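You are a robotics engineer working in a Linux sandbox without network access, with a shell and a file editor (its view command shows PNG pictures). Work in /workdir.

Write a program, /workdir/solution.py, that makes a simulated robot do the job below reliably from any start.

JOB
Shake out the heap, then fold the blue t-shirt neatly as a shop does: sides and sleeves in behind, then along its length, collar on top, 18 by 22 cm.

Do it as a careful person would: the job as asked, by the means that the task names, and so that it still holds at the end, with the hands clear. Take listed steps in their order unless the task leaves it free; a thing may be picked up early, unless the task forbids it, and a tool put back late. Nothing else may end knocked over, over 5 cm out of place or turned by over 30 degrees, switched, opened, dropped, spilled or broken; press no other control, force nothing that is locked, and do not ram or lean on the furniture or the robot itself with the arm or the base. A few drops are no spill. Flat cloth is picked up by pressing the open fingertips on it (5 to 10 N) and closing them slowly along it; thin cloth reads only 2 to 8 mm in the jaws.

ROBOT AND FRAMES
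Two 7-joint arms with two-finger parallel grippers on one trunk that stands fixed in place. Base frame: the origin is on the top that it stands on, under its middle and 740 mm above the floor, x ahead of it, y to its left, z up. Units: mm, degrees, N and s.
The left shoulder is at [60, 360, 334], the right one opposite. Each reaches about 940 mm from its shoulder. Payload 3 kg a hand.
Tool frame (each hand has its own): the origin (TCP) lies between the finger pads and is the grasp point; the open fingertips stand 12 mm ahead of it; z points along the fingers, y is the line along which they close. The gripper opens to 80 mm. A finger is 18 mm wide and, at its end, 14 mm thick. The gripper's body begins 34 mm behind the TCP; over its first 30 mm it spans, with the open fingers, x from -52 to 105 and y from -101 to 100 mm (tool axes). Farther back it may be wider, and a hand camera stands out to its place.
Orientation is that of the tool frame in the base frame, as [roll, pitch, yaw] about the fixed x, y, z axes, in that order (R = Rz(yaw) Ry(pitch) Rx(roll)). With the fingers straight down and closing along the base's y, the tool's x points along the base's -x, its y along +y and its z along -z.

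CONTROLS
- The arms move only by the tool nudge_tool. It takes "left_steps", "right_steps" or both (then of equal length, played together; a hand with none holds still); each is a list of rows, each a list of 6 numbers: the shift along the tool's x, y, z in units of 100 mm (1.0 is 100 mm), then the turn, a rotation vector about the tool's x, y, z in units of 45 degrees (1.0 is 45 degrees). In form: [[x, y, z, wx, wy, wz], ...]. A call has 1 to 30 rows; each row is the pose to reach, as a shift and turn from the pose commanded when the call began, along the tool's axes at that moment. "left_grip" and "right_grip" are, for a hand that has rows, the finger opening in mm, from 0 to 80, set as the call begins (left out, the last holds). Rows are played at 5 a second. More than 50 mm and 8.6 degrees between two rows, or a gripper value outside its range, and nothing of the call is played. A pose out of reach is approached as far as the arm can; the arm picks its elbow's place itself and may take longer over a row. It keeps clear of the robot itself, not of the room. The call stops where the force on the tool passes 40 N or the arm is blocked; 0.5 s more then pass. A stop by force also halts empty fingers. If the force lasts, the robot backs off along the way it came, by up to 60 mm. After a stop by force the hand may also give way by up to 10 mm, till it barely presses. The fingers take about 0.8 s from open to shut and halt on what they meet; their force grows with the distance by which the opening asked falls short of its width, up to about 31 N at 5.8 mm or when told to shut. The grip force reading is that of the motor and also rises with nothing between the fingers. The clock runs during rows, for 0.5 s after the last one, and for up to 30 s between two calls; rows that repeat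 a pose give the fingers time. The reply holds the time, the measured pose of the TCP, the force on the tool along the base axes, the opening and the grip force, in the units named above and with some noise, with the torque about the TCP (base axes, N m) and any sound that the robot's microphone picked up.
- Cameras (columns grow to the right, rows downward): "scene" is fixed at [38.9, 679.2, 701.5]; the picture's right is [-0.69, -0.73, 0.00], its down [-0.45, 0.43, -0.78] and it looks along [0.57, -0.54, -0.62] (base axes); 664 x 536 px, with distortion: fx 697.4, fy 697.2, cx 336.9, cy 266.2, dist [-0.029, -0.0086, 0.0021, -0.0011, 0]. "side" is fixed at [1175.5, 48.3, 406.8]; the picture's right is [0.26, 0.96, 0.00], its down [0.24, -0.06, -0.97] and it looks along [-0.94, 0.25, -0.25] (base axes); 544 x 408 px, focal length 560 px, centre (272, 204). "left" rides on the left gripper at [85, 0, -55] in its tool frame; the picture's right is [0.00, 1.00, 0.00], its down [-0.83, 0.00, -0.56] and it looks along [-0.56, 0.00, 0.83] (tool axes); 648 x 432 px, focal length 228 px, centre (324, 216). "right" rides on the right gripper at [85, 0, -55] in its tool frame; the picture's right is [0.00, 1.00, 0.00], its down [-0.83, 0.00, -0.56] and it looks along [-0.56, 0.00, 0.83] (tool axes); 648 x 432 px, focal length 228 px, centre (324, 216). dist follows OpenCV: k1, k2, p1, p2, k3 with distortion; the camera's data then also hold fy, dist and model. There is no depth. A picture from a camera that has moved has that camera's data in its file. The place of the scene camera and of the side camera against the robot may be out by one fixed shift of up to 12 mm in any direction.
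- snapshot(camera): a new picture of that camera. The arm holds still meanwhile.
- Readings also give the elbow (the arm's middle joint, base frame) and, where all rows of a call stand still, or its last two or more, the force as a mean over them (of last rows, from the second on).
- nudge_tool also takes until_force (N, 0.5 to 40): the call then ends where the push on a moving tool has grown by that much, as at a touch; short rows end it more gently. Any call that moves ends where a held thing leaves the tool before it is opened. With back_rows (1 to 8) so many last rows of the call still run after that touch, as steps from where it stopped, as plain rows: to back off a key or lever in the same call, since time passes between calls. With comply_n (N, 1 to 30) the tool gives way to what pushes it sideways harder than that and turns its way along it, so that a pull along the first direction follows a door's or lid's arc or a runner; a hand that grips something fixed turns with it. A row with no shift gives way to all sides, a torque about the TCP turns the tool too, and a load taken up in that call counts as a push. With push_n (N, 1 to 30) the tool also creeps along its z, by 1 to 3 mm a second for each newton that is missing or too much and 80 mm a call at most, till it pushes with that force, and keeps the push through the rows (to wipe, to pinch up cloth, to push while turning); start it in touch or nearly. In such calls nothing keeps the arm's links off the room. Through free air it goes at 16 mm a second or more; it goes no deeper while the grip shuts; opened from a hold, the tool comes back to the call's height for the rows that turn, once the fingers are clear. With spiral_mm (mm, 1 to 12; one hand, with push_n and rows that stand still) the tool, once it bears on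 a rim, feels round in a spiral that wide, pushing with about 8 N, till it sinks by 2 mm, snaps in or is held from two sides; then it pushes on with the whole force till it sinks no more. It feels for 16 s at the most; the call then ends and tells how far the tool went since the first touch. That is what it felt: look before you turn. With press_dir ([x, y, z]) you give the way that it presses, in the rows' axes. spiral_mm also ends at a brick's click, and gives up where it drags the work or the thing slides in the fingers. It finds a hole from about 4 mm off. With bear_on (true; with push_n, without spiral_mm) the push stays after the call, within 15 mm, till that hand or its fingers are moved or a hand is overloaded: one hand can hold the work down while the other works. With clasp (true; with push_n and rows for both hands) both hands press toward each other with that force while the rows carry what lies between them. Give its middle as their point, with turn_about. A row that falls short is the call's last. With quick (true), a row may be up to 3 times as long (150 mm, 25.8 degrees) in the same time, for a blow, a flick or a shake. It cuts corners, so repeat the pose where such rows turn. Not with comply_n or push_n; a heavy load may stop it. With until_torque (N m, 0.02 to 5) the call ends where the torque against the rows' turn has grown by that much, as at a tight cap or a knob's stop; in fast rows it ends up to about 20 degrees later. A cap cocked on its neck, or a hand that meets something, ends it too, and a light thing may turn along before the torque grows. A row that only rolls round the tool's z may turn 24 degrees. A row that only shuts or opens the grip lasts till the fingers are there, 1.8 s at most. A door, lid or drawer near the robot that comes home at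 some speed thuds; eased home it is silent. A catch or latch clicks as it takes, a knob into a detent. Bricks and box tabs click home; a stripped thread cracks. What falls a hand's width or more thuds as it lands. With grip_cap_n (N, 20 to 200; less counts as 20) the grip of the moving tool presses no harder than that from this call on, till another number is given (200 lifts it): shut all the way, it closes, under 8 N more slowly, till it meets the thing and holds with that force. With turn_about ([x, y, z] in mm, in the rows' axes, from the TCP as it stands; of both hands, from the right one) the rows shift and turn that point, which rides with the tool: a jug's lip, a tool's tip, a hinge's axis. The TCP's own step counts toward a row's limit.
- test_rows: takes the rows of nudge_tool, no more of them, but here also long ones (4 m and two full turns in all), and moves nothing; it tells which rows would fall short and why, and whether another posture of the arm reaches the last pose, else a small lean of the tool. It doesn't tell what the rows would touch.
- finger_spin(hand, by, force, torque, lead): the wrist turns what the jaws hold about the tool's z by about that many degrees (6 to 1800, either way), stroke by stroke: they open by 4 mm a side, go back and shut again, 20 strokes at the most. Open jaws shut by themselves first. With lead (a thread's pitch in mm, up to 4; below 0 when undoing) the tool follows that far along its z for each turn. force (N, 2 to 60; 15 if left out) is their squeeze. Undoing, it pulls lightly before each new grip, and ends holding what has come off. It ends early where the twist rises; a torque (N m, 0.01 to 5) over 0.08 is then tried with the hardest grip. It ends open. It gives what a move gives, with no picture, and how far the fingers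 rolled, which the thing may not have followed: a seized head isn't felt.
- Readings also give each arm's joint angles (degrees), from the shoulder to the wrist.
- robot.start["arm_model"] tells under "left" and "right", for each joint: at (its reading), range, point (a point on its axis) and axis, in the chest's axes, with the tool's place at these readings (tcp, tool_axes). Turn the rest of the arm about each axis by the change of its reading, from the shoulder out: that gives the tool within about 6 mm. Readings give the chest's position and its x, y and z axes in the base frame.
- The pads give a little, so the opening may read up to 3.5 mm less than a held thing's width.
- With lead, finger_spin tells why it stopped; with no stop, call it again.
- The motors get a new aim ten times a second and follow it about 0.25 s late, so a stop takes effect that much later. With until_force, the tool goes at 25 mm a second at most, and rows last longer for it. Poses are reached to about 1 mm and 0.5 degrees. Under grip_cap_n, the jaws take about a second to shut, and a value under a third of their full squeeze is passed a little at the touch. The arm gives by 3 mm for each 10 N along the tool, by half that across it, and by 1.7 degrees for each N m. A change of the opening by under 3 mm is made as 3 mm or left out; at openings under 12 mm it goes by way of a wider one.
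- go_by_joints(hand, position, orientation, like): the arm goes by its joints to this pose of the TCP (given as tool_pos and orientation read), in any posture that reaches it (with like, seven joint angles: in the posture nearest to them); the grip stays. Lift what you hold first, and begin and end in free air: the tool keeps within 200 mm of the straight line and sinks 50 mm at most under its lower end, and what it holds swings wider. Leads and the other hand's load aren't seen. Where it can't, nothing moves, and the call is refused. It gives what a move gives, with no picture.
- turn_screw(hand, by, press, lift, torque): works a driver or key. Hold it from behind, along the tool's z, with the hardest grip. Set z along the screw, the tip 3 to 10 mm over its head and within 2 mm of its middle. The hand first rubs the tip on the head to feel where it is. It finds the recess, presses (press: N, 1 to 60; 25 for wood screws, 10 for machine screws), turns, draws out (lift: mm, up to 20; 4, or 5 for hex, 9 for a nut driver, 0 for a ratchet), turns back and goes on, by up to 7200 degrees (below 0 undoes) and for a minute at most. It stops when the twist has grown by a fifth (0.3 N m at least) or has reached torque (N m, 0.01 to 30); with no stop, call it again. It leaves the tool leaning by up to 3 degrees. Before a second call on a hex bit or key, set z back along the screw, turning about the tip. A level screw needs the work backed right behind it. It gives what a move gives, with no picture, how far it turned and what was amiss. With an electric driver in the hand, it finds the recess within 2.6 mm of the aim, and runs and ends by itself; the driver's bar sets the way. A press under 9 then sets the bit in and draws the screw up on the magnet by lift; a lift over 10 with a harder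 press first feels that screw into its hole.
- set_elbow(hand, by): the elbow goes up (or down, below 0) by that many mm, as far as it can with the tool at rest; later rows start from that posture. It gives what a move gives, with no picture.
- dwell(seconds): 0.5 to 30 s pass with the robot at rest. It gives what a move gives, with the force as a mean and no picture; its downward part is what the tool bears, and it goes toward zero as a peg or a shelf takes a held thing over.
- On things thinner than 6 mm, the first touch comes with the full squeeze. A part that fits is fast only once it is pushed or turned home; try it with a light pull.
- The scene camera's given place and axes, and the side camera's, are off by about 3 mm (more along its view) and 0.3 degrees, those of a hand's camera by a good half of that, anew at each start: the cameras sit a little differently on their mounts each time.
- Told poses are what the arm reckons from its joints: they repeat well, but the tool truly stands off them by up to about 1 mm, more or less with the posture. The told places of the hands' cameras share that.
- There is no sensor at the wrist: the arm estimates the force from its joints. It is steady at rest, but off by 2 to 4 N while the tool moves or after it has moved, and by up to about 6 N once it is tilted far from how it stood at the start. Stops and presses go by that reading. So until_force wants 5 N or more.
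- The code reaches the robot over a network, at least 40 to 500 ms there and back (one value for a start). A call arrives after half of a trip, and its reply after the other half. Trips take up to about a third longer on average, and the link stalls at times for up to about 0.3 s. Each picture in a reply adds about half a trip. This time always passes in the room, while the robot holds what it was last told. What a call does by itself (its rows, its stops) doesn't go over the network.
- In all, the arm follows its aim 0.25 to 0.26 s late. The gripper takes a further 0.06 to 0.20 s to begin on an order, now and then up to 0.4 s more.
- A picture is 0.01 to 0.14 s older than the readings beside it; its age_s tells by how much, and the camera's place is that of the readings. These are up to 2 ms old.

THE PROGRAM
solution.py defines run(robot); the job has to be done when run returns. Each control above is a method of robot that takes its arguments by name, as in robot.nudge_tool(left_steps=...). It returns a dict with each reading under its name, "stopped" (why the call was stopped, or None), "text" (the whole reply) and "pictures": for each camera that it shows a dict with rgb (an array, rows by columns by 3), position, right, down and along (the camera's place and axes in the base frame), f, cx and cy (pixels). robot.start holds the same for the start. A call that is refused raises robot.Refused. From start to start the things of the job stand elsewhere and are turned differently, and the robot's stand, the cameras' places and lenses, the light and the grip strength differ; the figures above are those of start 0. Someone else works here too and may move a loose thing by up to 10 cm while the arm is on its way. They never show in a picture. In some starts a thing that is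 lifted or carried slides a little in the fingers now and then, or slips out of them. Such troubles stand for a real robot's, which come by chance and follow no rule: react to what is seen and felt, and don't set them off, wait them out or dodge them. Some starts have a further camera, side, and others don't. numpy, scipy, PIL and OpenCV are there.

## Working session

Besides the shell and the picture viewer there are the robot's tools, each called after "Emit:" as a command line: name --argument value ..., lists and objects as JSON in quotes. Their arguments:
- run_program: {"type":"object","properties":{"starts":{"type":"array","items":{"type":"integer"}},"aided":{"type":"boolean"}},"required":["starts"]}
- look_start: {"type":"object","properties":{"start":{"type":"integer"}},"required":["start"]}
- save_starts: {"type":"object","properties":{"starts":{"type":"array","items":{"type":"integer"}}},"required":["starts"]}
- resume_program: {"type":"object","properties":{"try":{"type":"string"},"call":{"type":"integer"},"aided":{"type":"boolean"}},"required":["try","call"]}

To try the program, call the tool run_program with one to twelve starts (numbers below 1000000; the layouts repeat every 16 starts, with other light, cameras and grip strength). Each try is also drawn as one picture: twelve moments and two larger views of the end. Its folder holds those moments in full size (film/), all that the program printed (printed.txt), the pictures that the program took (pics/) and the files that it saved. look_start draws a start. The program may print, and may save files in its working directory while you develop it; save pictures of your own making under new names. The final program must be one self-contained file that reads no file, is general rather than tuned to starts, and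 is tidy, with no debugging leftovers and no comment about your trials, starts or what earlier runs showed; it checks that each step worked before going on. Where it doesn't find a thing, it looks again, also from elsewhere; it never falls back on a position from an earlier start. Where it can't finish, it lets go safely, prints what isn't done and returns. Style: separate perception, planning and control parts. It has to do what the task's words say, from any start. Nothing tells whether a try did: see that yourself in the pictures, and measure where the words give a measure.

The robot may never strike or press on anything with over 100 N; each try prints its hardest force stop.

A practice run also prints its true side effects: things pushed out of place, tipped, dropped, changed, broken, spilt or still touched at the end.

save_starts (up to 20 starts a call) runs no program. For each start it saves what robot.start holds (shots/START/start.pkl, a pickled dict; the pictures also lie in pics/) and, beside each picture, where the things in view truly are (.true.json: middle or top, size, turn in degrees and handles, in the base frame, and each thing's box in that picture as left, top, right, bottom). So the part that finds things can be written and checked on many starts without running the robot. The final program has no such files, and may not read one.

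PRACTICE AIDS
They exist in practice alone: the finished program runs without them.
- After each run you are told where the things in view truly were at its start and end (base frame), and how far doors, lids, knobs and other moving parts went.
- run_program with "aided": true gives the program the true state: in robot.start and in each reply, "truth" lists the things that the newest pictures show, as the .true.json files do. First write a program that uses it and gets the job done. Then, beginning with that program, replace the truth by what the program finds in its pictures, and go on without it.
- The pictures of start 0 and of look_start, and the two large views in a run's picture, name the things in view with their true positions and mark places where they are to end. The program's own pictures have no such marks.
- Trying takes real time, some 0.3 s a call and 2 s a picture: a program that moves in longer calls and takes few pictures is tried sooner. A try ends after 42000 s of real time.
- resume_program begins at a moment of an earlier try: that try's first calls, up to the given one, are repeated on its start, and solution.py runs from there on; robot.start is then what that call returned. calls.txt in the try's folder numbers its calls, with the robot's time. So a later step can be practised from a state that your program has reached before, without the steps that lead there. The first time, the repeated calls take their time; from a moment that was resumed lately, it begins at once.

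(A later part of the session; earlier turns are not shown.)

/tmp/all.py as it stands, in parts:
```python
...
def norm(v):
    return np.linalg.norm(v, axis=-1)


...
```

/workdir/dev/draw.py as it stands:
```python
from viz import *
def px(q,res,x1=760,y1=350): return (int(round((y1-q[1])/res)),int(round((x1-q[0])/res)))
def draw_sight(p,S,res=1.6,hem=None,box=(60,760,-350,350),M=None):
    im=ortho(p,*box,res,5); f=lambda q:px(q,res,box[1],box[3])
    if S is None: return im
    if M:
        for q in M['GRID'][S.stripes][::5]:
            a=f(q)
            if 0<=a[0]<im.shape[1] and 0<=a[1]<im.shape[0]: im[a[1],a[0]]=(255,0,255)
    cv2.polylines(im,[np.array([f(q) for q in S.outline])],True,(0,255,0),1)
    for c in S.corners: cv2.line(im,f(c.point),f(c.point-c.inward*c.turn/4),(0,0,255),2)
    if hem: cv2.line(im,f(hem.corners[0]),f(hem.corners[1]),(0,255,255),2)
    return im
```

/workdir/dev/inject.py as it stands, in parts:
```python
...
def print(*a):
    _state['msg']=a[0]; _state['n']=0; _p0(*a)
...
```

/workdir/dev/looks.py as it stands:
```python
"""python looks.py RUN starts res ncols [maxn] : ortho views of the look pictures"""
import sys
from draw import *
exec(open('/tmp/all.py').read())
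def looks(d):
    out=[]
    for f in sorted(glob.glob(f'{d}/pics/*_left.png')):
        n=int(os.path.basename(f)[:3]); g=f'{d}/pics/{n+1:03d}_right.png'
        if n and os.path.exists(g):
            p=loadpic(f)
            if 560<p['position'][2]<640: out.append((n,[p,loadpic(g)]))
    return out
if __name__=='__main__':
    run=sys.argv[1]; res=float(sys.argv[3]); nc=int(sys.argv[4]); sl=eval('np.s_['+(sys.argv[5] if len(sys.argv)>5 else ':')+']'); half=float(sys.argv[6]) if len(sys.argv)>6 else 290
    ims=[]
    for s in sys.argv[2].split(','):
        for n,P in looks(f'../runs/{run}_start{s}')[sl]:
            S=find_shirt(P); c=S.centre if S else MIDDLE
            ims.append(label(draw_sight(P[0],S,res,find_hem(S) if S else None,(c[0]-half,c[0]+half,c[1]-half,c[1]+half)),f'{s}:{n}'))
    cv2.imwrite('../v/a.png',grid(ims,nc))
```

Emit:
run_program --starts '[145,146,148,149,150,151,153,154,155,157,158,159]' --aided true

```text
start 145: the program ran to its end; ended at 230 s after 129 calls; force stops 0; side effects: none; picture: runs/017_start145/film.png
truly, at the start (base frame, mm): blue t-shirt middle [438.0, 367.0, 32.0], its own corners (two of the hem, then the upper outer ends) [[518.0, 366.0, 1.0], [445.0, 363.0, 1.0], [396.0, 469.0, 1.0], [487.0, 286.0, 1.0]], the middle of its top edge [356.0, 396.0, 5.0], 21% lying open
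truly, at the end (base frame, mm): blue t-shirt middle [324.0, 81.0, 14.0], its own corners (two of the hem, then the upper outer ends) [[260.0, 120.0, 11.0], [280.0, 182.0, 12.0], [370.0, 133.0, 9.0], [289.0, 56.0, 20.0]], the middle of its top edge [274.0, 159.0, 6.0], 27% lying open
Shaking the shirt out by two corners
Shaking the shirt out by its hem
Folding a side in
Folding a side in
Folding the collar end over
Smoothing the collar
The shirt measures 191 by 208 mm
The shirt is folded

start 146: the program ran to its end; ended at 338 s after 188 calls; force stops 0; side effects: none; picture: runs/017_start146/film.png
truly, at the start (base frame, mm): blue t-shirt middle [324.0, -15.0, 32.0], its own corners (two of the hem, then the upper outer ends) [[396.0, -48.0, 1.0], [328.0, -22.0, 1.0], [326.0, 95.0, 1.0], [337.0, -109.0, 1.0]], the middle of its top edge [260.0, 43.0, 5.0], 20% lying open
truly, at the end (base frame, mm): blue t-shirt middle [463.0, 195.0, 12.0], its own corners (two of the hem, then the upper outer ends) [[499.0, 299.0, 11.0], [564.0, 235.0, 10.0], [472.0, 151.0, 10.0], [455.0, 224.0, 5.0]], the middle of its top edge [538.0, 264.0, 8.0], 29% lying open
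Shaking the shirt out by two corners
Shaking the shirt out by its hem
Setback: the fingers caught no cloth
Shaking the shirt out by two corners
Shaking the shirt out by its hem
Folding a side in
Folding a side in
Folding the collar end over
Smoothing the collar
The shirt measures 195 by 217 mm
The shirt is folded

start 148: the program ran to its end; ended at 183 s after 134 calls; force stops 0; side effects: none; picture: runs/017_start148/film.png
truly, at the start (base frame, mm): blue t-shirt middle [481.0, 410.0, 32.0], its own corners (two of the hem, then the upper outer ends) [[558.0, 392.0, 1.0], [487.0, 405.0, 1.0], [462.0, 519.0, 1.0], [512.0, 321.0, 1.0]], the middle of its top edge [407.0, 456.0, 5.0], 20% lying open
truly, at the end (base frame, mm): blue t-shirt middle [239.0, 158.0, 14.0], its own corners (two of the hem, then the upper outer ends) [[175.0, 198.0, 8.0], [242.0, 252.0, 14.0], [269.0, 199.0, 11.0], [192.0, 137.0, 14.0]], the middle of its top edge [193.0, 256.0, 2.0], 29% lying open
Shaking the shirt out by two corners
Shaking the shirt out by its hem
Folding a side in
Folding a side in
Folding the collar end over
Smoothing the collar
The shirt measures 198 by 226 mm
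The shirt is folded

start 149: the program ran to its end; ended at 237 s after 163 calls; force stops 0; side effects: none; picture: runs/017_start149/film.png
truly, at the start (base frame, mm): blue t-shirt middle [462.0, 420.0, 32.0], its own corners (two of the hem, then the upper outer ends) [[540.0, 435.0, 1.0], [469.0, 417.0, 1.0], [400.0, 511.0, 1.0], [527.0, 351.0, 1.0]], the middle of its top edge [376.0, 431.0, 5.0], 21% lying open
truly, at the end (base frame, mm): blue t-shirt middle [266.0, -43.0, 14.0], its own corners (two of the hem, then the upper outer ends) [[183.0, -58.0, 15.0], [189.0, 1.0, 8.0], [235.0, -6.0, 9.0], [278.0, -80.0, 19.0]], the middle of its top edge [171.0, -37.0, 7.0], 27% lying open
Drawing a corner within reach of both hands
Shaking the shirt out by two corners
Shaking the shirt out by its hem
Folding a side in
Folding a side in
Folding the collar end over
Smoothing the collar
The shirt measures 189 by 216 mm
The shirt is folded

start 150: the program ran to its end; ended at 189 s after 139 calls; force stops 2, the hardest at 58 N; side effects: none; picture: runs/017_start150/film.png
truly, at the start (base frame, mm): blue t-shirt middle [307.0, 4.0, 32.0], its own corners (two of the hem, then the upper outer ends) [[368.0, -47.0, 1.0], [309.0, -4.0, 1.0], [338.0, 109.0, 1.0], [294.0, -90.0, 1.0]], the middle of its top edge [261.0, 78.0, 5.0], 20% lying open
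truly, at the end (base frame, mm): blue t-shirt middle [474.0, 166.0, 13.0], its own corners (two of the hem, then the upper outer ends) [[510.0, 249.0, 9.0], [546.0, 216.0, 13.0], [522.0, 130.0, 11.0], [472.0, 170.0, 9.0]], the middle of its top edge [561.0, 226.0, 7.0], 28% lying open
Shaking the shirt out by two corners
Shaking the shirt out by its hem
Folding a side in
Folding a side in
Folding a side in
Folding the collar end over
Smoothing the collar
The shirt measures 204 by 212 mm
Not right yet: wrong width
The shirt is not folded as asked: wrong width

start 151: the program ran to its end; ended at 177 s after 122 calls; force stops 0; side effects: none; picture: runs/017_start151/film.png
truly, at the start (base frame, mm): blue t-shirt middle [373.0, -8.0, 32.0], its own corners (two of the hem, then the upper outer ends) [[410.0, -78.0, 1.0], [372.0, -15.0, 1.0], [441.0, 79.0, 1.0], [326.0, -90.0, 1.0]], the middle of its top edge [358.0, 78.0, 5.0], 21% lying open
truly, at the end (base frame, mm): blue t-shirt middle [478.0, 168.0, 14.0], its own corners (two of the hem, then the upper outer ends) [[534.0, 238.0, 16.0], [549.0, 216.0, 15.0], [539.0, 140.0, 14.0], [447.0, 196.0, 9.0]], the middle of its top edge [555.0, 233.0, 3.0], 26% lying open
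Shaking the shirt out by two corners
Shaking the shirt out by its hem
Folding a side in
Folding a side in
Folding the collar end over
Smoothing the collar
The shirt measures 176 by 214 mm
The shirt is folded

start 153: the program ran to its end; ended at 183 s after 127 calls; force stops 2, the hardest at 54 N; side effects: none; picture: runs/017_start153/film.png
truly, at the start (base frame, mm): blue t-shirt middle [299.0, 9.0, 32.0], its own corners (two of the hem, then the upper outer ends) [[378.0, 14.0, 1.0], [306.0, 5.0, 1.0], [249.0, 107.0, 1.0], [355.0, -68.0, 1.0]], the middle of its top edge [215.0, 30.0, 5.0], 21% lying open
truly, at the end (base frame, mm): blue t-shirt middle [314.0, 67.0, 14.0], its own corners (two of the hem, then the upper outer ends) [[308.0, 160.0, 11.0], [365.0, 176.0, 15.0], [374.0, 47.0, 21.0], [310.0, 47.0, 11.0]], the middle of its top edge [330.0, 161.0, 18.0], 27% lying open
Shaking the shirt out by two corners
Shaking the shirt out by its hem
Folding a side in
Folding a side in
Folding the collar end over
Smoothing the collar
The shirt measures 188 by 212 mm
The shirt is folded

start 154: the program ran to its end; ended at 187 s after 134 calls; force stops 2, the hardest at 58 N; side effects: none; picture: runs/017_start154/film.png
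truly, at the start (base frame, mm): blue t-shirt middle [489.0, 458.0, 32.0], its own corners (two of the hem, then the upper outer ends) [[566.0, 475.0, 1.0], [496.0, 456.0, 1.0], [424.0, 548.0, 1.0], [555.0, 391.0, 1.0]], the middle of its top edge [402.0, 467.0, 5.0], 20% lying open
truly, at the end (base frame, mm): blue t-shirt middle [318.0, -92.0, 14.0], its own corners (two of the hem, then the upper outer ends) [[272.0, -174.0, 13.0], [255.0, -143.0, 11.0], [250.0, -62.0, 16.0], [321.0, -110.0, 11.0]], the middle of its top edge [241.0, -159.0, 2.0], 27% lying open
Drawing a corner within reach of both hands
Shaking the shirt out by two corners
Shaking the shirt out by its hem
Folding a side in
Folding a side in
Folding the collar end over
Smoothing the collar
The shirt measures 175 by 216 mm
The shirt is folded

start 155: the program ran to its end; ended at 291 s after 172 calls; force stops 1, the hardest at 47 N; side effects: none; picture: runs/017_start155/film.png
truly, at the start (base frame, mm): blue t-shirt middle [444.0, -9.0, 32.0], its own corners (two of the hem, then the upper outer ends) [[523.0, -20.0, 1.0], [450.0, -14.0, 1.0], [415.0, 97.0, 1.0], [483.0, -96.0, 1.0]], the middle of its top edge [367.0, 29.0, 5.0], 21% lying open
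truly, at the end (base frame, mm): blue t-shirt middle [470.0, -100.0, 14.0], its own corners (two of the hem, then the upper outer ends) [[509.0, -178.0, 16.0], [472.0, -193.0, 10.0], [434.0, -131.0, 11.0], [520.0, -136.0, 22.0]], the middle of its top edge [523.0, -191.0, 10.0], 27% lying open
Shaking the shirt out by two corners
Shaking the shirt out by its hem
Not flat yet: sleeve underneath
Shaking the shirt out by two corners
Shaking the shirt out by its hem
Folding a side in
Folding a side in
Folding the collar end over
Smoothing the collar
The shirt measures 191 by 219 mm
The shirt is folded

start 157: the program ran to its end; ended at 204 s after 128 calls; force stops 0; side effects: none; picture: runs/017_start157/film.png
truly, at the start (base frame, mm): blue t-shirt middle [401.0, 220.0, 32.0], its own corners (two of the hem, then the upper outer ends) [[480.0, 228.0, 1.0], [408.0, 216.0, 1.0], [348.0, 316.0, 1.0], [459.0, 145.0, 1.0]], the middle of its top edge [317.0, 239.0, 5.0], 21% lying open
truly, at the end (base frame, mm): blue t-shirt middle [362.0, 111.0, 13.0], its own corners (two of the hem, then the upper outer ends) [[346.0, 192.0, 11.0], [401.0, 207.0, 12.0], [399.0, 113.0, 12.0], [332.0, 106.0, 7.0]], the middle of its top edge [379.0, 206.0, 15.0], 27% lying open
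Shaking the shirt out by two corners
Shaking the shirt out by its hem
Folding a side in
Folding a side in
Folding the collar end over
Smoothing the collar
The shirt measures 190 by 210 mm
The shirt is folded

start 158: the program ran to its end; ended at 178 s after 120 calls; force stops 1, the hardest at 48 N; side effects: none; picture: runs/017_start158/film.png
truly, at the start (base frame, mm): blue t-shirt middle [381.0, 14.0, 32.0], its own corners (two of the hem, then the upper outer ends) [[446.0, -31.0, 1.0], [384.0, 7.0, 1.0], [403.0, 122.0, 1.0], [377.0, -80.0, 1.0]], the middle of its top edge [329.0, 84.0, 5.0], 21% lying open
truly, at the end (base frame, mm): blue t-shirt middle [434.0, 127.0, 14.0], its own corners (two of the hem, then the upper outer ends) [[476.0, 228.0, 15.0], [521.0, 180.0, 14.0], [456.0, 95.0, 9.0], [420.0, 139.0, 13.0]], the middle of its top edge [507.0, 192.0, 16.0], 27% lying open
Shaking the shirt out by two corners
Shaking the shirt out by its hem
Folding a side in
Folding a side in
Folding the collar end over
Smoothing the collar
The shirt measures 182 by 207 mm
The shirt is folded

start 159: the program ran to its end; ended at 343 s after 179 calls; force stops 0; side effects: none; picture: runs/017_start159/film.png
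truly, at the start (base frame, mm): blue t-shirt middle [551.0, 180.0, 32.0], its own corners (two of the hem, then the upper outer ends) [[602.0, 119.0, 1.0], [553.0, 172.0, 1.0], [601.0, 278.0, 1.0], [522.0, 90.0, 1.0]], the middle of its top edge [520.0, 261.0, 5.0], 20% lying open
truly, at the end (base frame, mm): blue t-shirt middle [452.0, 100.0, 14.0], its own corners (two of the hem, then the upper outer ends) [[507.0, 192.0, 14.0], [544.0, 145.0, 10.0], [476.0, 62.0, 15.0], [423.0, 110.0, 8.0]], the middle of its top edge [527.0, 166.0, 8.0], 26% lying open
Shaking the shirt out by two corners
Shaking the shirt out by its hem
Setback: the fingers caught no cloth
Shaking the shirt out by two corners
Shaking the shirt out by its hem
Folding a side in
Folding a side in
Folding the collar end over
Smoothing the collar
The shirt measures 184 by 212 mm
The shirt is folded
```

```bash
cd /workdir/dev; python packs.py 017_start145 017_start146 017_start148 017_start149 017_start150 017_start151 017_start153 017_start154 017_start155 017_start157 017_start158 017_start159
```

```text
017_start145 [] 188x188 z34
017_start146 [] 194x194 z36
017_start148 [] 188x195 z41
017_start149 [] 170x188 z39
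017_start150 ['wrong width'] 191x208 z38
017_start151 [] 174x209 z37
017_start153 [] 190x199 z45
017_start154 [] 159x205 z35
017_start155 [] 184x190 z36
017_start157 [] 189x192 z39
017_start158 [] 186x197 z37
017_start159 [] 178x200 z37
```

View /workdir/v/a.png

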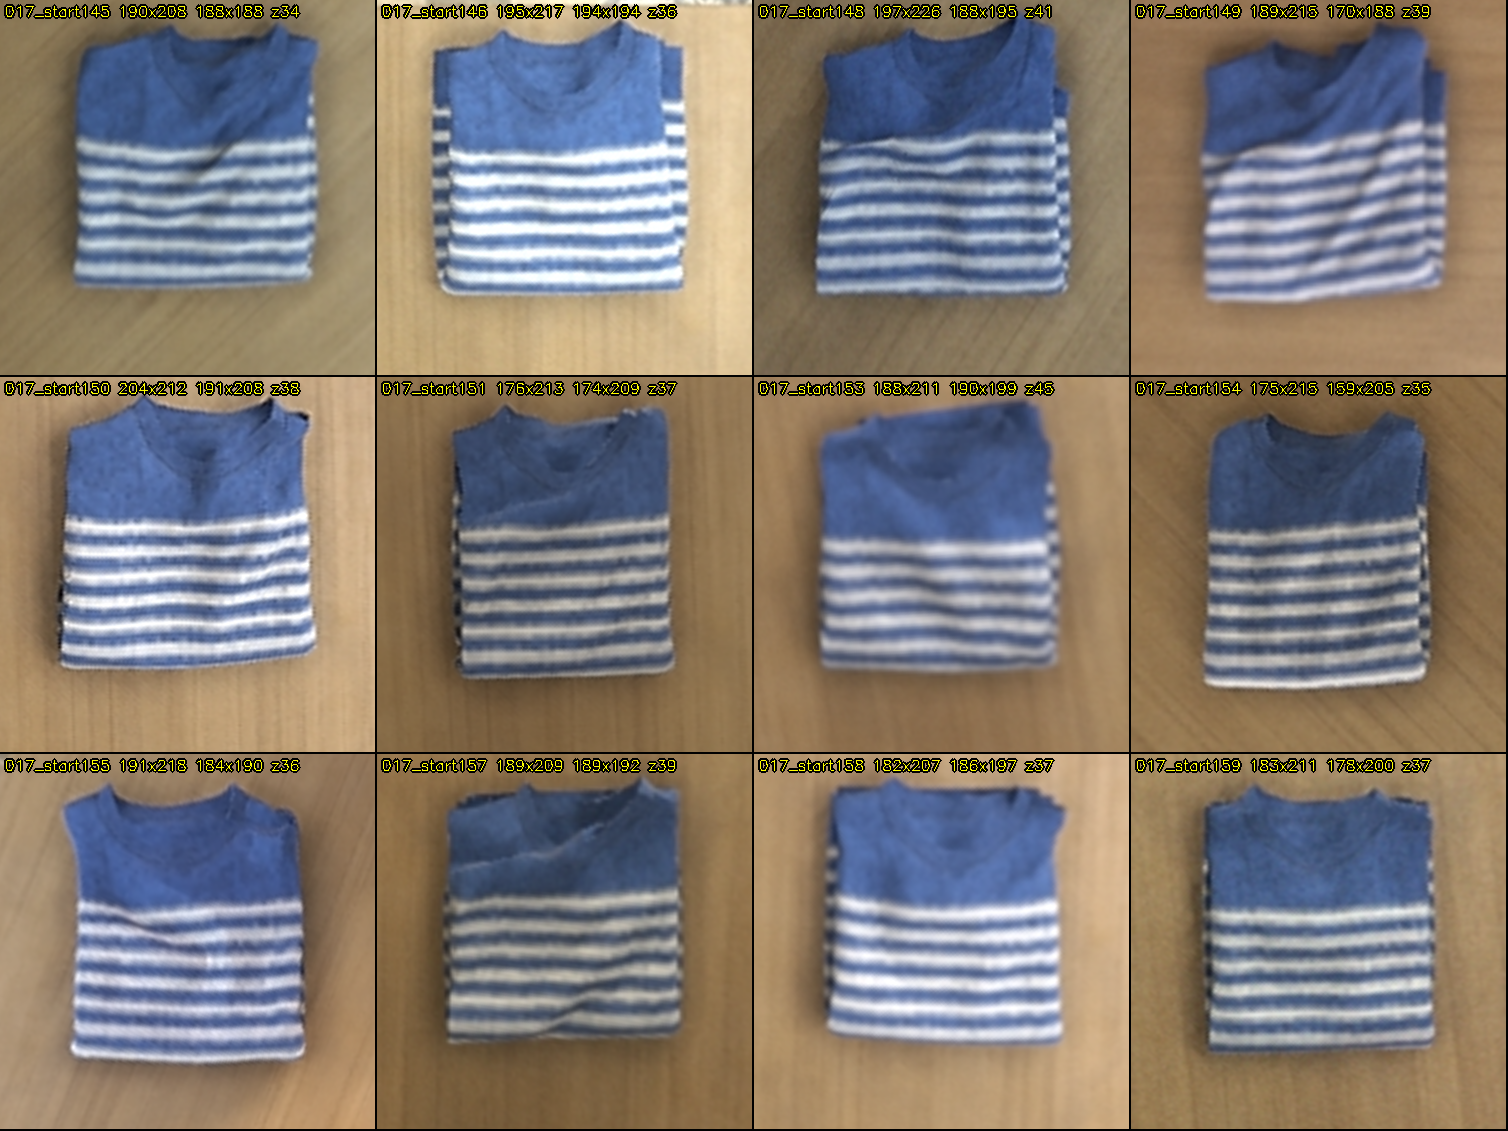

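```bash
cd /workdir/runs; for s in 145 149 151; do grep END 017_start$s/log.txt; done; python - <<'E'
import glob,numpy as np
for run in ('013','014','015','017'):
    o=[]
    for d in sorted(glob.glob(f'/workdir/runs/{run}_start*')):
        try:
            t=open(d+'/log.txt').read(); T=eval(t.split('END ')[-1]); c=np.array(T['corners'])[:,:2]
            m=[l for l in t.split('\n') if 'measures' in l][-1].split()
            o.append('%s:%sx%s/%dx%d'%(d.split('start')[1],m[-4],m[-2],*sorted([np.linalg.norm(c[0]-c[1]),np.linalg.norm(c[1]-c[2])])))
        except Exception as e: pass
    print(run,*o)
E
cat ../shots/0/pics/000_scene.true.json | head -c 1500
```

```text
END {'name': 'blue t-shirt', 'centre': [324.0, 81.0, 14.0], 'corners': [[194.0, 80.0, 10.0], [325.0, -55.0, 7.0], [455.0, 81.0, 7.0], [320.0, 220.0, 20.0]], 'top_z': 34.0, 'own_corners': [[260.0, 120.0, 11.0], [280.0, 182.0, 12.0], [370.0, 133.0, 9.0], [289.0, 56.0, 20.0]], 'lies_open': 0.27, 'neck': [274.0, 159.0, 6.0]}
END {'name': 'blue t-shirt', 'centre': [266.0, -43.0, 14.0], 'corners': [[149.0, 27.0, 20.0], [183.0, -140.0, 13.0], [371.0, -130.0, 18.0], [354.0, 54.0, 19.0]], 'top_z': 39.0, 'own_corners': [[183.0, -58.0, 15.0], [189.0, 1.0, 8.0], [235.0, -6.0, 9.0], [278.0, -80.0, 19.0]], 'lies_open': 0.27, 'neck': [171.0, -37.0, 7.0]}
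END {'name': 'blue t-shirt', 'centre': [478.0, 168.0, 14.0], 'corners': [[348.0, 163.0, 8.0], [468.0, 37.0, 13.0], [617.0, 184.0, 10.0], [488.0, 298.0, 21.0]], 'top_z': 37.0, 'own_corners': [[534.0, 238.0, 16.0], [549.0, 216.0, 15.0], [539.0, 140.0, 14.0], [447.0, 196.0, 9.0]], 'lies_open': 0.26, 'neck': [555.0, 233.0, 3.0]}
013 80:190x232/136x205 81:195x223/161x199 82:174x223/172x210 84:191x221/177x193 86:200x204/177x189 87:171x206/163x183 92:177x199/173x193 94:195x214/161x203
014 101:190x222/194x204 102:183x223/178x193 103:178x225/158x201 104:184x210/169x188 105:188x225/187x202 106:176x210/164x197 108:183x213/185x198 109:191x215/169x216 111:183x235/186x212 96:194x220/185x213 98:190x225/174x214 99:181x212/170x198
015 113:186x209/159x204 114:191x205/189x197 115:186x223/305x318 116:195x225/191x195 118:210x214/210x349 119:193x214/177x201 120:203x211/205x322 121:194x215/192x193 123:192x229/182x220 125:190x222/184x187 126:188x230/178x224
017 145:191x208/188x188 146:195x217/194x194 148:198x226/188x195 149:189x216/170x188 150:204x212/191x208 151:176x214/174x209 153:188x212/190x199 154:175x216/159x205 155:191x219/184x190 157:190x210/189x192 158:182x207/186x197 159:184x212/178x200
{"time_s": 0.0, "things": [{"name": "blue t-shirt", "centre": [497.0, 382.0, 32.0], "corners": [[404.0, 440.0, 2.0], [553.0, 274.0, 3.0], [590.0, 318.0, 4.0], [465.0, 506.0, 8.0]], "top_z": 111.0, "own_corners": [[576.0, 376.0, 1.0], [503.0, 378.0, 1.0], [461.0, 487.0, 1.0], [540.0, 299.0, 1.0]], "lies_open": 0.21, "neck": [417.0, 416.0, 5.0], "box": [177, 353, 334, 520]}]}
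```

```bash
cd /workdir/runs; for s in 146 159; do echo == $s; grep -v tests 017_start$s/log.txt | awk '/by its hem/{c++} c==1' | head -32 | cut -c1-235; done; cd ../dev; python looks.py 017 145,146,148,149,150,151,153,154,155,157,158,159 1.9 6 "-8:-4" 290 2>&1 | tail -3; cat firsts.py
```

```text
== 146
## Shaking the shirt out by its hem
49 t87.8 w14882 l=22 r=22 lgrip=40 rgrip=40 L[191,0,151,-43,12,0] F[-2,-1,0] g39.9 R[397,80,294,84,0,0] F[1,0,2] g39.8   | [[180,1,6],[385,222,2],[633,93,9],[311,-176,10]] [400,13,6] 0.66 35.0
50 t90.0 w14890 l=7 r=7 lgrip=40 rgrip=40 L[192,-1,150,-43,12,0] F[-2,-2,0] g39.9 R[381,200,150,137,12,0] F[1,-1,4] g39.8   | [[180,1,6],[385,222,2],[633,93,9],[311,-176,10]] [400,13,6] 0.66 35.0
53 t94.1 w14912 l=5 r=5 lgrip=40 rgrip=40 L[194,0,27,-43,12,0] F[0,-2,0] g39.9 R[381,199,27,136,12,0] F[1,0,4] g39.8   | [[180,1,6],[385,222,2],[633,93,9],[311,-176,10]] [400,13,6] 0.66 35.0
54 t95.7 w14958 l=4 r=4 push_n=8.0 L[195,-2,17,-43,12,0] F[0,-3,1] g39.9 R[381,199,22,136,12,0] F[2,0,3] g39.8   | [[173,-7,11],[385,222,2],[633,93,9],[311,-176,10]] [400,13,6] 0.66 35.0
55 t101.5 w15226 l=1 r=1 push_n=8.0 lgrip=0 rgrip=0 L[195,-2,17,-43,12,0] F[-2,0,4] g4.3 R[379,201,16,136,12,0] F[1,0,8] g0.0   | [[187,4,12],[372,219,2],[629,96,9],[310,-177,10]] [396,12,7] 0.65 35.0
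56 t102.8 w15282 l=2 r=2 lgrip=0 rgrip=0 L[195,-2,19,-43,12,0] F[-1,-1,1] g4.3 R[379,201,17,136,12,0] F[2,0,3] g0.0   | [[187,3,14],[372,219,2],[629,96,9],[310,-177,10]] [396,12,7] 0.65 35.0
57 t104.3 w15347 r=3 rgrip=40 L[195,-2,19,-43,12,0] F[-1,-1,0] g4.3 R[381,192,27,137,12,0] F[2,-1,2] g40.0   | [[187,3,14],[372,219,2],[629,96,9],[310,-177,10]] [396,12,7] 0.65 35.0
58 t105.9 w15408 r=4 push_n=8.0 L[195,-2,19,-43,12,0] F[-1,-1,0] g4.3 R[380,193,22,137,12,0] F[1,0,2] g40.0   | [[187,3,14],[372,219,2],[629,96,9],[310,-177,10]] [396,12,7] 0.65 35.0
59 t107.4 w15455 r=1 push_n=8.0 rgrip=0 L[195,-2,19,-43,12,0] F[-1,-1,0] g4.3 R[380,193,20,137,12,0] F[0,0,2] g0.0   | [[187,3,14],[371,219,2],[629,96,9],[310,-177,10]] [396,12,7] 0.65 35.0
60 t108.6 w15498 r=2 rgrip=0 L[195,-2,19,-43,12,0] F[-1,-1,0] g4.3 R[380,193,25,137,12,0] F[1,0,0] g0.0   | [[187,3,14],[372,219,2],[629,96,9],[310,-177,10]] [396,12,7] 0.65 35.0
61 t110.1 w15549 r=3 rgrip=40 L[195,-2,19,-43,12,0] F[-1,-2,0] g4.3 R[380,185,26,137,12,0] F[0,1,3] g40.0   | [[187,3,14],[372,219,2],[629,96,9],[310,-177,10]] [396,12,7] 0.65 35.0
62 t111.7 w15608 r=4 push_n=8.0 L[195,-2,19,-43,12,0] F[-1,-2,0] g4.3 R[381,186,22,137,12,0] F[0,0,3] g40.0   | [[187,3,14],[372,219,2],[629,96,9],[310,-177,10]] [396,12,7] 0.65 35.0
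63 t113.2 w15663 r=1 push_n=8.0 rgrip=0 L[195,-2,19,-43,12,0] F[-1,-2,0] g4.3 R[380,186,20,137,12,0] F[0,0,3] g0.0   | [[187,3,14],[372,219,2],[629,96,9],[310,-177,10]] [396,12,7] 0.65 35.0
64 t114.4 w15712 r=2 rgrip=0 L[195,-2,19,-43,12,0] F[-1,-2,0] g4.3 R[380,186,24,137,12,0] F[0,0,2] g0.0   | [[187,3,14],[372,219,2],[629,96,9],[310,-177,10]] [396,12,7] 0.65 35.0
65 t115.8 w15770 r=3 rgrip=40 L[195,-2,19,-43,12,0] F[-1,-2,0] g4.3 R[381,178,27,136,12,0] F[1,-1,2] g40.0   | [[187,3,14],[372,219,2],[629,96,9],[310,-177,10]] [396,12,7] 0.65 35.0
66 t117.5 w15836 r=4 push_n=8.0 L[195,-2,19,-43,12,0] F[-1,-2,0] g4.3 R[380,180,21,136,12,0] F[2,-1,2] g40.0   | [[187,3,14],[372,219,2],[629,96,9],[310,-177,10]] [396,12,7] 0.65 35.0
67 t119.3 w15908 r=1 push_n=8.0 rgrip=0 L[195,-2,19,-43,12,0] F[-1,-1,0] g4.3 R[380,180,20,136,12,0] F[3,-1,2] g0.0   | [[187,3,14],[371,219,2],[629,96,9],[310,-177,10]] [396,12,7] 0.65 35.0
68 t120.5 w15958 r=2 rgrip=0 L[195,-2,19,-43,12,0] F[-1,-1,0] g4.3 R[380,180,24,136,12,0] F[2,-1,1] g0.0   | [[187,3,14],[371,219,2],[629,96,9],[310,-177,10]] [396,12,7] 0.65 35.0
## Setback: the fingers caught no cloth
69 t126.4 w16164 l=1 r=1 lgrip=32 rgrip=32 L[195,-2,19,-43,12,0] F[-1,-1,0] g32.2 R[380,180,24,136,12,0] F[2,-1,1] g32.0   | [[179,-4,13],[372,219,2],[629,96,9],[310,-177,10]] [396,12,6] 0.66 35.0
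71 t128.3 w16215 l=3 r=3 L[196,-2,150,-43,12,0] F[-1,0,-1] g32.2 R[380,180,150,136,12,0] F[0,0,0] g32.0   | [[171,-11,10],[372,219,2],[629,96,9],[310,-177,10]] [396,12,6] 0.66 35.0
73 t133.9 w16238 l=22 r=22 L[282,56,285,-28,1,0] F[-1,1,2] g32.2 R[434,-139,520,0,-18,0] F[2,-1,0] g32.0   | [[171,-11,10],[372,219,2],[629,96,9],[310,-177,10]] [396,12,6] 0.66 35.0
74 t136.2 w16249 l=7 r=7 L[433,159,521,0,-18,0] F[-2,-1,1] g32.2 R[434,-140,520,0,-18,0] F[2,-1,0] g32.0   | [[171,-11,10],[372,219,2],[629,96,9],[310,-177,10]] [396,12,6] 0.66 35.0
75 t137.6 w16254 hand=left by=10.267895018099011 L[434,159,520,0,-18,0] F[-2,-2,1] g32.2 R[434,-140,520,0,-18,0] F[1,-1,0] g32.0   | [[171,-11,10],[372,219,2],[629,96,9],[310,-177,10]] [396,12,6] 0.66 35.0
## Shaking the shirt out by two corners
80 t144.9 w16291 l=19 r=19 lgrip=40 rgrip=40 L[625,91,149,-147,0,0] F[-1,-1,3] g40.3 R[316,-188,151,38,-12,0] F[1,0,3] g40.0   | [[171,-11,10],[372,219,2],[629,96,9],[310,-177,10]] [396,12,6] 0.66 35.0
83 t147.9 w16328 l=5 r=5 lgrip=40 rgrip=40 L[616,85,28,-147,0,0] F[-2,-2,0] g40.3 R[325,-183,26,38,-12,0] F[0,0,2] g40.0   | [[171,-11,10],[372,219,2],[629,96,9],[310,-178,10]] [396,12,6] 0.66 35.0
84 t149.5 w16395 l=4 r=4 push_n=8.0 L[616,85,16,-147,0,0] F[-1,0,3] g40.3 R[324,-183,22,38,-12,0] F[0,0,2] g40.0   | [[171,-11,10],[372,219,2],[629,97,10],[310,-177,9]] [396,12,6] 0.66 35.0
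85 t155.4 w16762 l=1 r=1 push_n=8.0 lgrip=0 rgrip=0 L[617,85,15,-147,0,0] F[0,-2,8] g4.2 R[324,-184,18,38,-12,0] F[0,-1,8] g3.9   | [[172,-11,10],[372,219,2],[631,95,11],[317,-188,6]] [397,12,6] 0.65 37.0
86 t156.6 w16840 l=2 r=2 lgrip=0 rgrip=0 L[615,86,16,-147,0,0] F[0,-1,2] g4.2 R[323,-184,19,38,-12,0] F[1,-2,2] g3.8   | [[172,-11,10],[372,219,2],[630,96,13],[316,-188,7]] [397,12,6] 0.65 37.0
87 t161.0 w17034 l=14 r=14 L[396,306,465,-135,0,0] F[-2,-2,1] g4.2 R[106,14,466,45,0,0] F[0,0,1] g3.8   | [[122,31,170],[339,248,154],[409,320,462],[101,11,452]] [206,197,377] 0.23 480.0
== 159
## Shaking the shirt out by its hem
37 t72.0 w13707 l=19 r=19 lgrip=40 rgrip=40 L[364,238,150,-31,-12,0] F[0,-2,0] g39.6 R[222,-3,150,150,0,0] F[1,1,1] g40.0   | [[204,-10,2],[361,260,4],[622,185,3],[426,-212,3]] [426,31,7] 0.69 30.0
40 t75.5 w13729 l=5 r=5 lgrip=40 rgrip=40 L[366,238,27,-30,-12,0] F[0,-1,1] g39.6 R[223,-5,26,150,0,0] F[-1,0,2] g40.0   | [[204,-10,2],[361,260,4],[622,185,3],[426,-212,3]] [426,31,7] 0.69 30.0
41 t77.2 w13764 l=4 r=4 push_n=8.0 L[363,239,17,-30,-12,0] F[0,0,2] g39.6 R[224,-6,22,150,0,0] F[0,0,2] g40.0   | [[203,-11,2],[361,261,3],[622,185,3],[426,-212,3]] [426,31,7] 0.69 30.0
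42 t80.2 w13891 l=1 r=1 push_n=8.0 lgrip=0 rgrip=0 L[364,239,16,-30,-12,0] F[0,-3,7] g3.3 R[223,-5,15,150,0,0] F[-1,0,6] g0.0   | [[197,3,3],[357,245,0],[622,185,3],[413,-203,3]] [425,38,6] 0.68 29.0
43 t81.5 w13961 l=2 r=2 lgrip=0 rgrip=0 L[363,240,17,-30,-12,0] F[0,-2,1] g3.3 R[223,-5,17,150,0,0] F[-1,2,1] g0.0   | [[197,3,2],[356,246,1],[623,185,3],[413,-203,3]] [425,38,6] 0.68 30.0
44 t83.1 w14044 r=3 rgrip=40 L[363,240,18,-30,-12,0] F[-1,-2,0] g3.3 R[230,-4,27,150,0,0] F[0,1,2] g40.0   | [[197,3,2],[356,246,1],[623,185,3],[413,-203,3]] [425,38,6] 0.68 30.0
45 t84.9 w14137 r=4 push_n=8.0 L[363,240,18,-30,-12,0] F[-1,-2,0] g3.3 R[230,-4,22,150,0,0] F[1,0,2] g40.0   | [[197,4,2],[356,246,1],[623,185,3],[413,-203,3]] [425,38,6] 0.68 30.0
46 t88.1 w14303 r=1 push_n=8.0 rgrip=0 L[363,240,18,-30,-12,0] F[-1,-2,0] g3.3 R[230,-4,15,150,0,0] F[-1,-1,8] g0.0   | [[197,3,2],[356,246,1],[623,185,3],[413,-203,3]] [425,38,6] 0.68 30.0
47 t89.5 w14360 r=2 rgrip=0 L[363,240,18,-30,-12,0] F[-1,-2,0] g3.3 R[230,-4,18,150,0,0] F[-1,0,2] g0.0   | [[197,3,2],[356,246,1],[623,185,3],[413,-203,3]] [425,38,6] 0.68 30.0
48 t91.0 w14415 r=3 rgrip=40 L[363,240,18,-30,-12,0] F[-1,-2,0] g3.3 R[236,-2,26,150,0,0] F[0,1,1] g40.0   | [[197,3,2],[356,246,1],[623,185,3],[413,-203,3]] [425,38,6] 0.68 30.0
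49 t92.9 w14491 r=4 push_n=8.0 L[363,240,18,-30,-12,0] F[-2,-2,0] g3.3 R[237,-2,22,150,0,0] F[-1,0,2] g40.0   | [[197,3,2],[356,246,1],[623,185,3],[413,-203,3]] [425,38,6] 0.68 30.0
50 t95.7 w14613 r=1 push_n=8.0 rgrip=0 L[363,240,18,-30,-12,0] F[-1,-2,0] g3.3 R[237,-2,15,150,0,0] F[-2,0,6] g0.0   | [[197,2,2],[356,246,1],[623,185,3],[413,-203,3]] [425,38,6] 0.68 30.0
51 t97.0 w14668 r=2 rgrip=0 L[363,240,18,-30,-12,0] F[-1,-2,0] g3.3 R[236,-2,17,150,0,0] F[-2,0,1] g0.0   | [[196,2,2],[356,246,1],[623,185,3],[413,-203,3]] [425,38,6] 0.68 30.0
52 t98.6 w14727 r=3 rgrip=40 L[363,240,18,-30,-12,0] F[-1,-1,0] g3.3 R[243,0,27,150,0,0] F[-1,1,2] g40.0   | [[196,3,2],[356,246,1],[623,185,3],[413,-203,3]] [425,38,6] 0.68 30.0
53 t100.4 w14800 r=4 push_n=8.0 L[363,240,18,-30,-12,0] F[-1,-1,0] g3.3 R[244,0,22,150,0,0] F[-1,1,1] g40.0   | [[196,3,2],[356,246,1],[623,185,3],[413,-203,3]] [425,38,6] 0.68 30.0
54 t102.0 w14855 r=1 push_n=8.0 rgrip=0 L[363,240,18,-30,-12,0] F[-1,-1,0] g3.3 R[244,0,22,150,0,0] F[-1,1,1] g0.0   | [[196,3,2],[356,246,1],[623,185,3],[413,-203,3]] [425,38,6] 0.68 30.0
55 t103.3 w14901 r=2 rgrip=0 L[363,240,18,-30,-12,0] F[-1,-1,0] g3.3 R[243,0,24,150,0,0] F[-1,1,0] g0.0   | [[196,3,2],[356,246,1],[623,185,3],[413,-203,3]] [425,38,6] 0.68 30.0
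## Setback: the fingers caught no cloth
56 t104.9 w14955 l=1 r=1 lgrip=32 rgrip=32 L[363,240,18,-30,-12,0] F[-1,-1,0] g32.2 R[243,0,25,150,0,0] F[-1,0,-1] g31.8   | [[197,3,2],[361,255,2],[623,185,3],[413,-203,3]] [425,38,6] 0.69 30.0
58 t107.2 w15028 l=4 r=4 L[362,239,150,-30,-12,0] F[1,-1,-1] g32.2 R[243,-1,150,150,0,0] F[0,0,0] g31.8   | [[197,3,2],[364,258,2],[623,185,3],[413,-203,3]] [425,38,6] 0.69 30.0
60 t112.5 w15054 l=19 r=19 L[460,194,520,0,-18,0] F[0,-2,0] g32.2 R[461,-105,519,0,-18,0] F[0,1,-1] g31.8   | [[197,3,2],[364,258,2],[623,185,3],[413,-203,3]] [425,38,6] 0.69 30.0
## Shaking the shirt out by two corners
65 t120.0 w15089 l=16 r=16 lgrip=40 rgrip=40 L[618,186,149,-119,0,0] F[0,0,-1] g40.3 R[397,-153,150,-12,0,0] F[-1,-1,1] g40.0   | [[197,3,2],[364,258,2],[623,185,3],[413,-203,3]] [425,38,6] 0.69 30.0
68 t123.5 w15125 l=5 r=5 lgrip=40 rgrip=40 L[615,176,27,-119,0,0] F[-1,0,-1] g40.3 R[404,-155,27,-12,0,0] F[-2,0,1] g40.0   | [[197,3,2],[364,258,2],[623,185,3],[413,-203,3]] [425,38,6] 0.69 30.0
69 t125.8 w15237 l=4 r=4 push_n=8.0 L[615,175,14,-119,0,0] F[0,-2,4] g39.2 R[404,-155,22,-12,0,0] F[-2,2,3] g40.0   | [[197,3,2],[364,258,2],[624,184,3],[414,-204,3]] [425,38,6] 0.69 29.0
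70 t131.9 w15628 l=1 r=1 push_n=8.0 lgrip=0 rgrip=0 L[615,175,14,-119,0,0] F[-1,0,9] g3.7 R[405,-155,18,-12,0,0] F[-1,2,8] g3.7   | [[197,-3,2],[368,257,2],[622,190,13],[402,-201,4]] [434,28,15] 0.69 33.0
71 t133.2 w15730 l=2 r=2 lgrip=0 rgrip=0 L[614,176,14,-119,0,0] F[0,0,2] g3.7 R[404,-156,20,-12,0,0] F[-1,1,3] g3.3   | [[197,-3,2],[368,257,2],[622,190,13],[400,-201,4]] [434,28,15] 0.69 32.0
72 t137.2 w15981 l=14 r=14 L[433,264,465,-135,0,0] F[-1,0,-2] g3.7 R[147,-23,466,45,0,0] F[2,0,0] g3.0   | [[159,32,136],[388,245,158],[443,276,463],[166,-55,428]] [264,115,376] 0.16 475.0
73 t139.8 w16105 l=2 r=2 until_force=5.5 L[452,282,464,-135,0,0] F[-4,-5,-1] g3.7 R[129,-41,464,45,0,0] F[2,3,1] g3.0 STOP stopped in row 2 (left hand): the force on the tool changed by as much as was asked; the commanded pose now lies
74 t140.9 w16151 l=1 r=1 L[444,274,464,-135,0,0] F[0,-1,-1] g3.7 R[138,-32,464,45,0,0] F[-2,0,0] g3.0   | [[177,20,142],[403,235,160],[455,286,463],[160,-61,425]] [265,116,393] 0.15 475.0
75 t143.6 w16273 l=8 r=8 quick=True L[444,273,395,-135,0,0] F[-1,0,-1] g3.7 R[138,-32,394,45,0,0] F[1,2,1] g3.0   | [[180,17,71],[406,229,87],[455,285,394],[153,-59,353]] [267,114,324] 0.15 406.0
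"""python firsts.py RUN starts : the look after the first spread"""
import sys
from looks import *
ims=[]
for a in sys.argv[1:]:
    run,s=a.split(':')[:2]; L=looks(f'../runs/{run}_start{s}')
    if a.count(':')==2: n=int(a.split(':')[2]); P=dict(L)[n]; S=find_shirt(P)
    else:
        for n,P in L:
            S=find_shirt(P)
            if S.area>58000: break
    c=S.centre; half=285
    ims.append(label(draw_sight(P[0],S,1.5,find_hem(S),(c[0]-half,c[0]+half,c[1]-half,c[1]+half)),f'{s}:{n} a{S.area/1000:.0f}'))
cv2.imwrite('../v/a.png',grid(ims,4))
```

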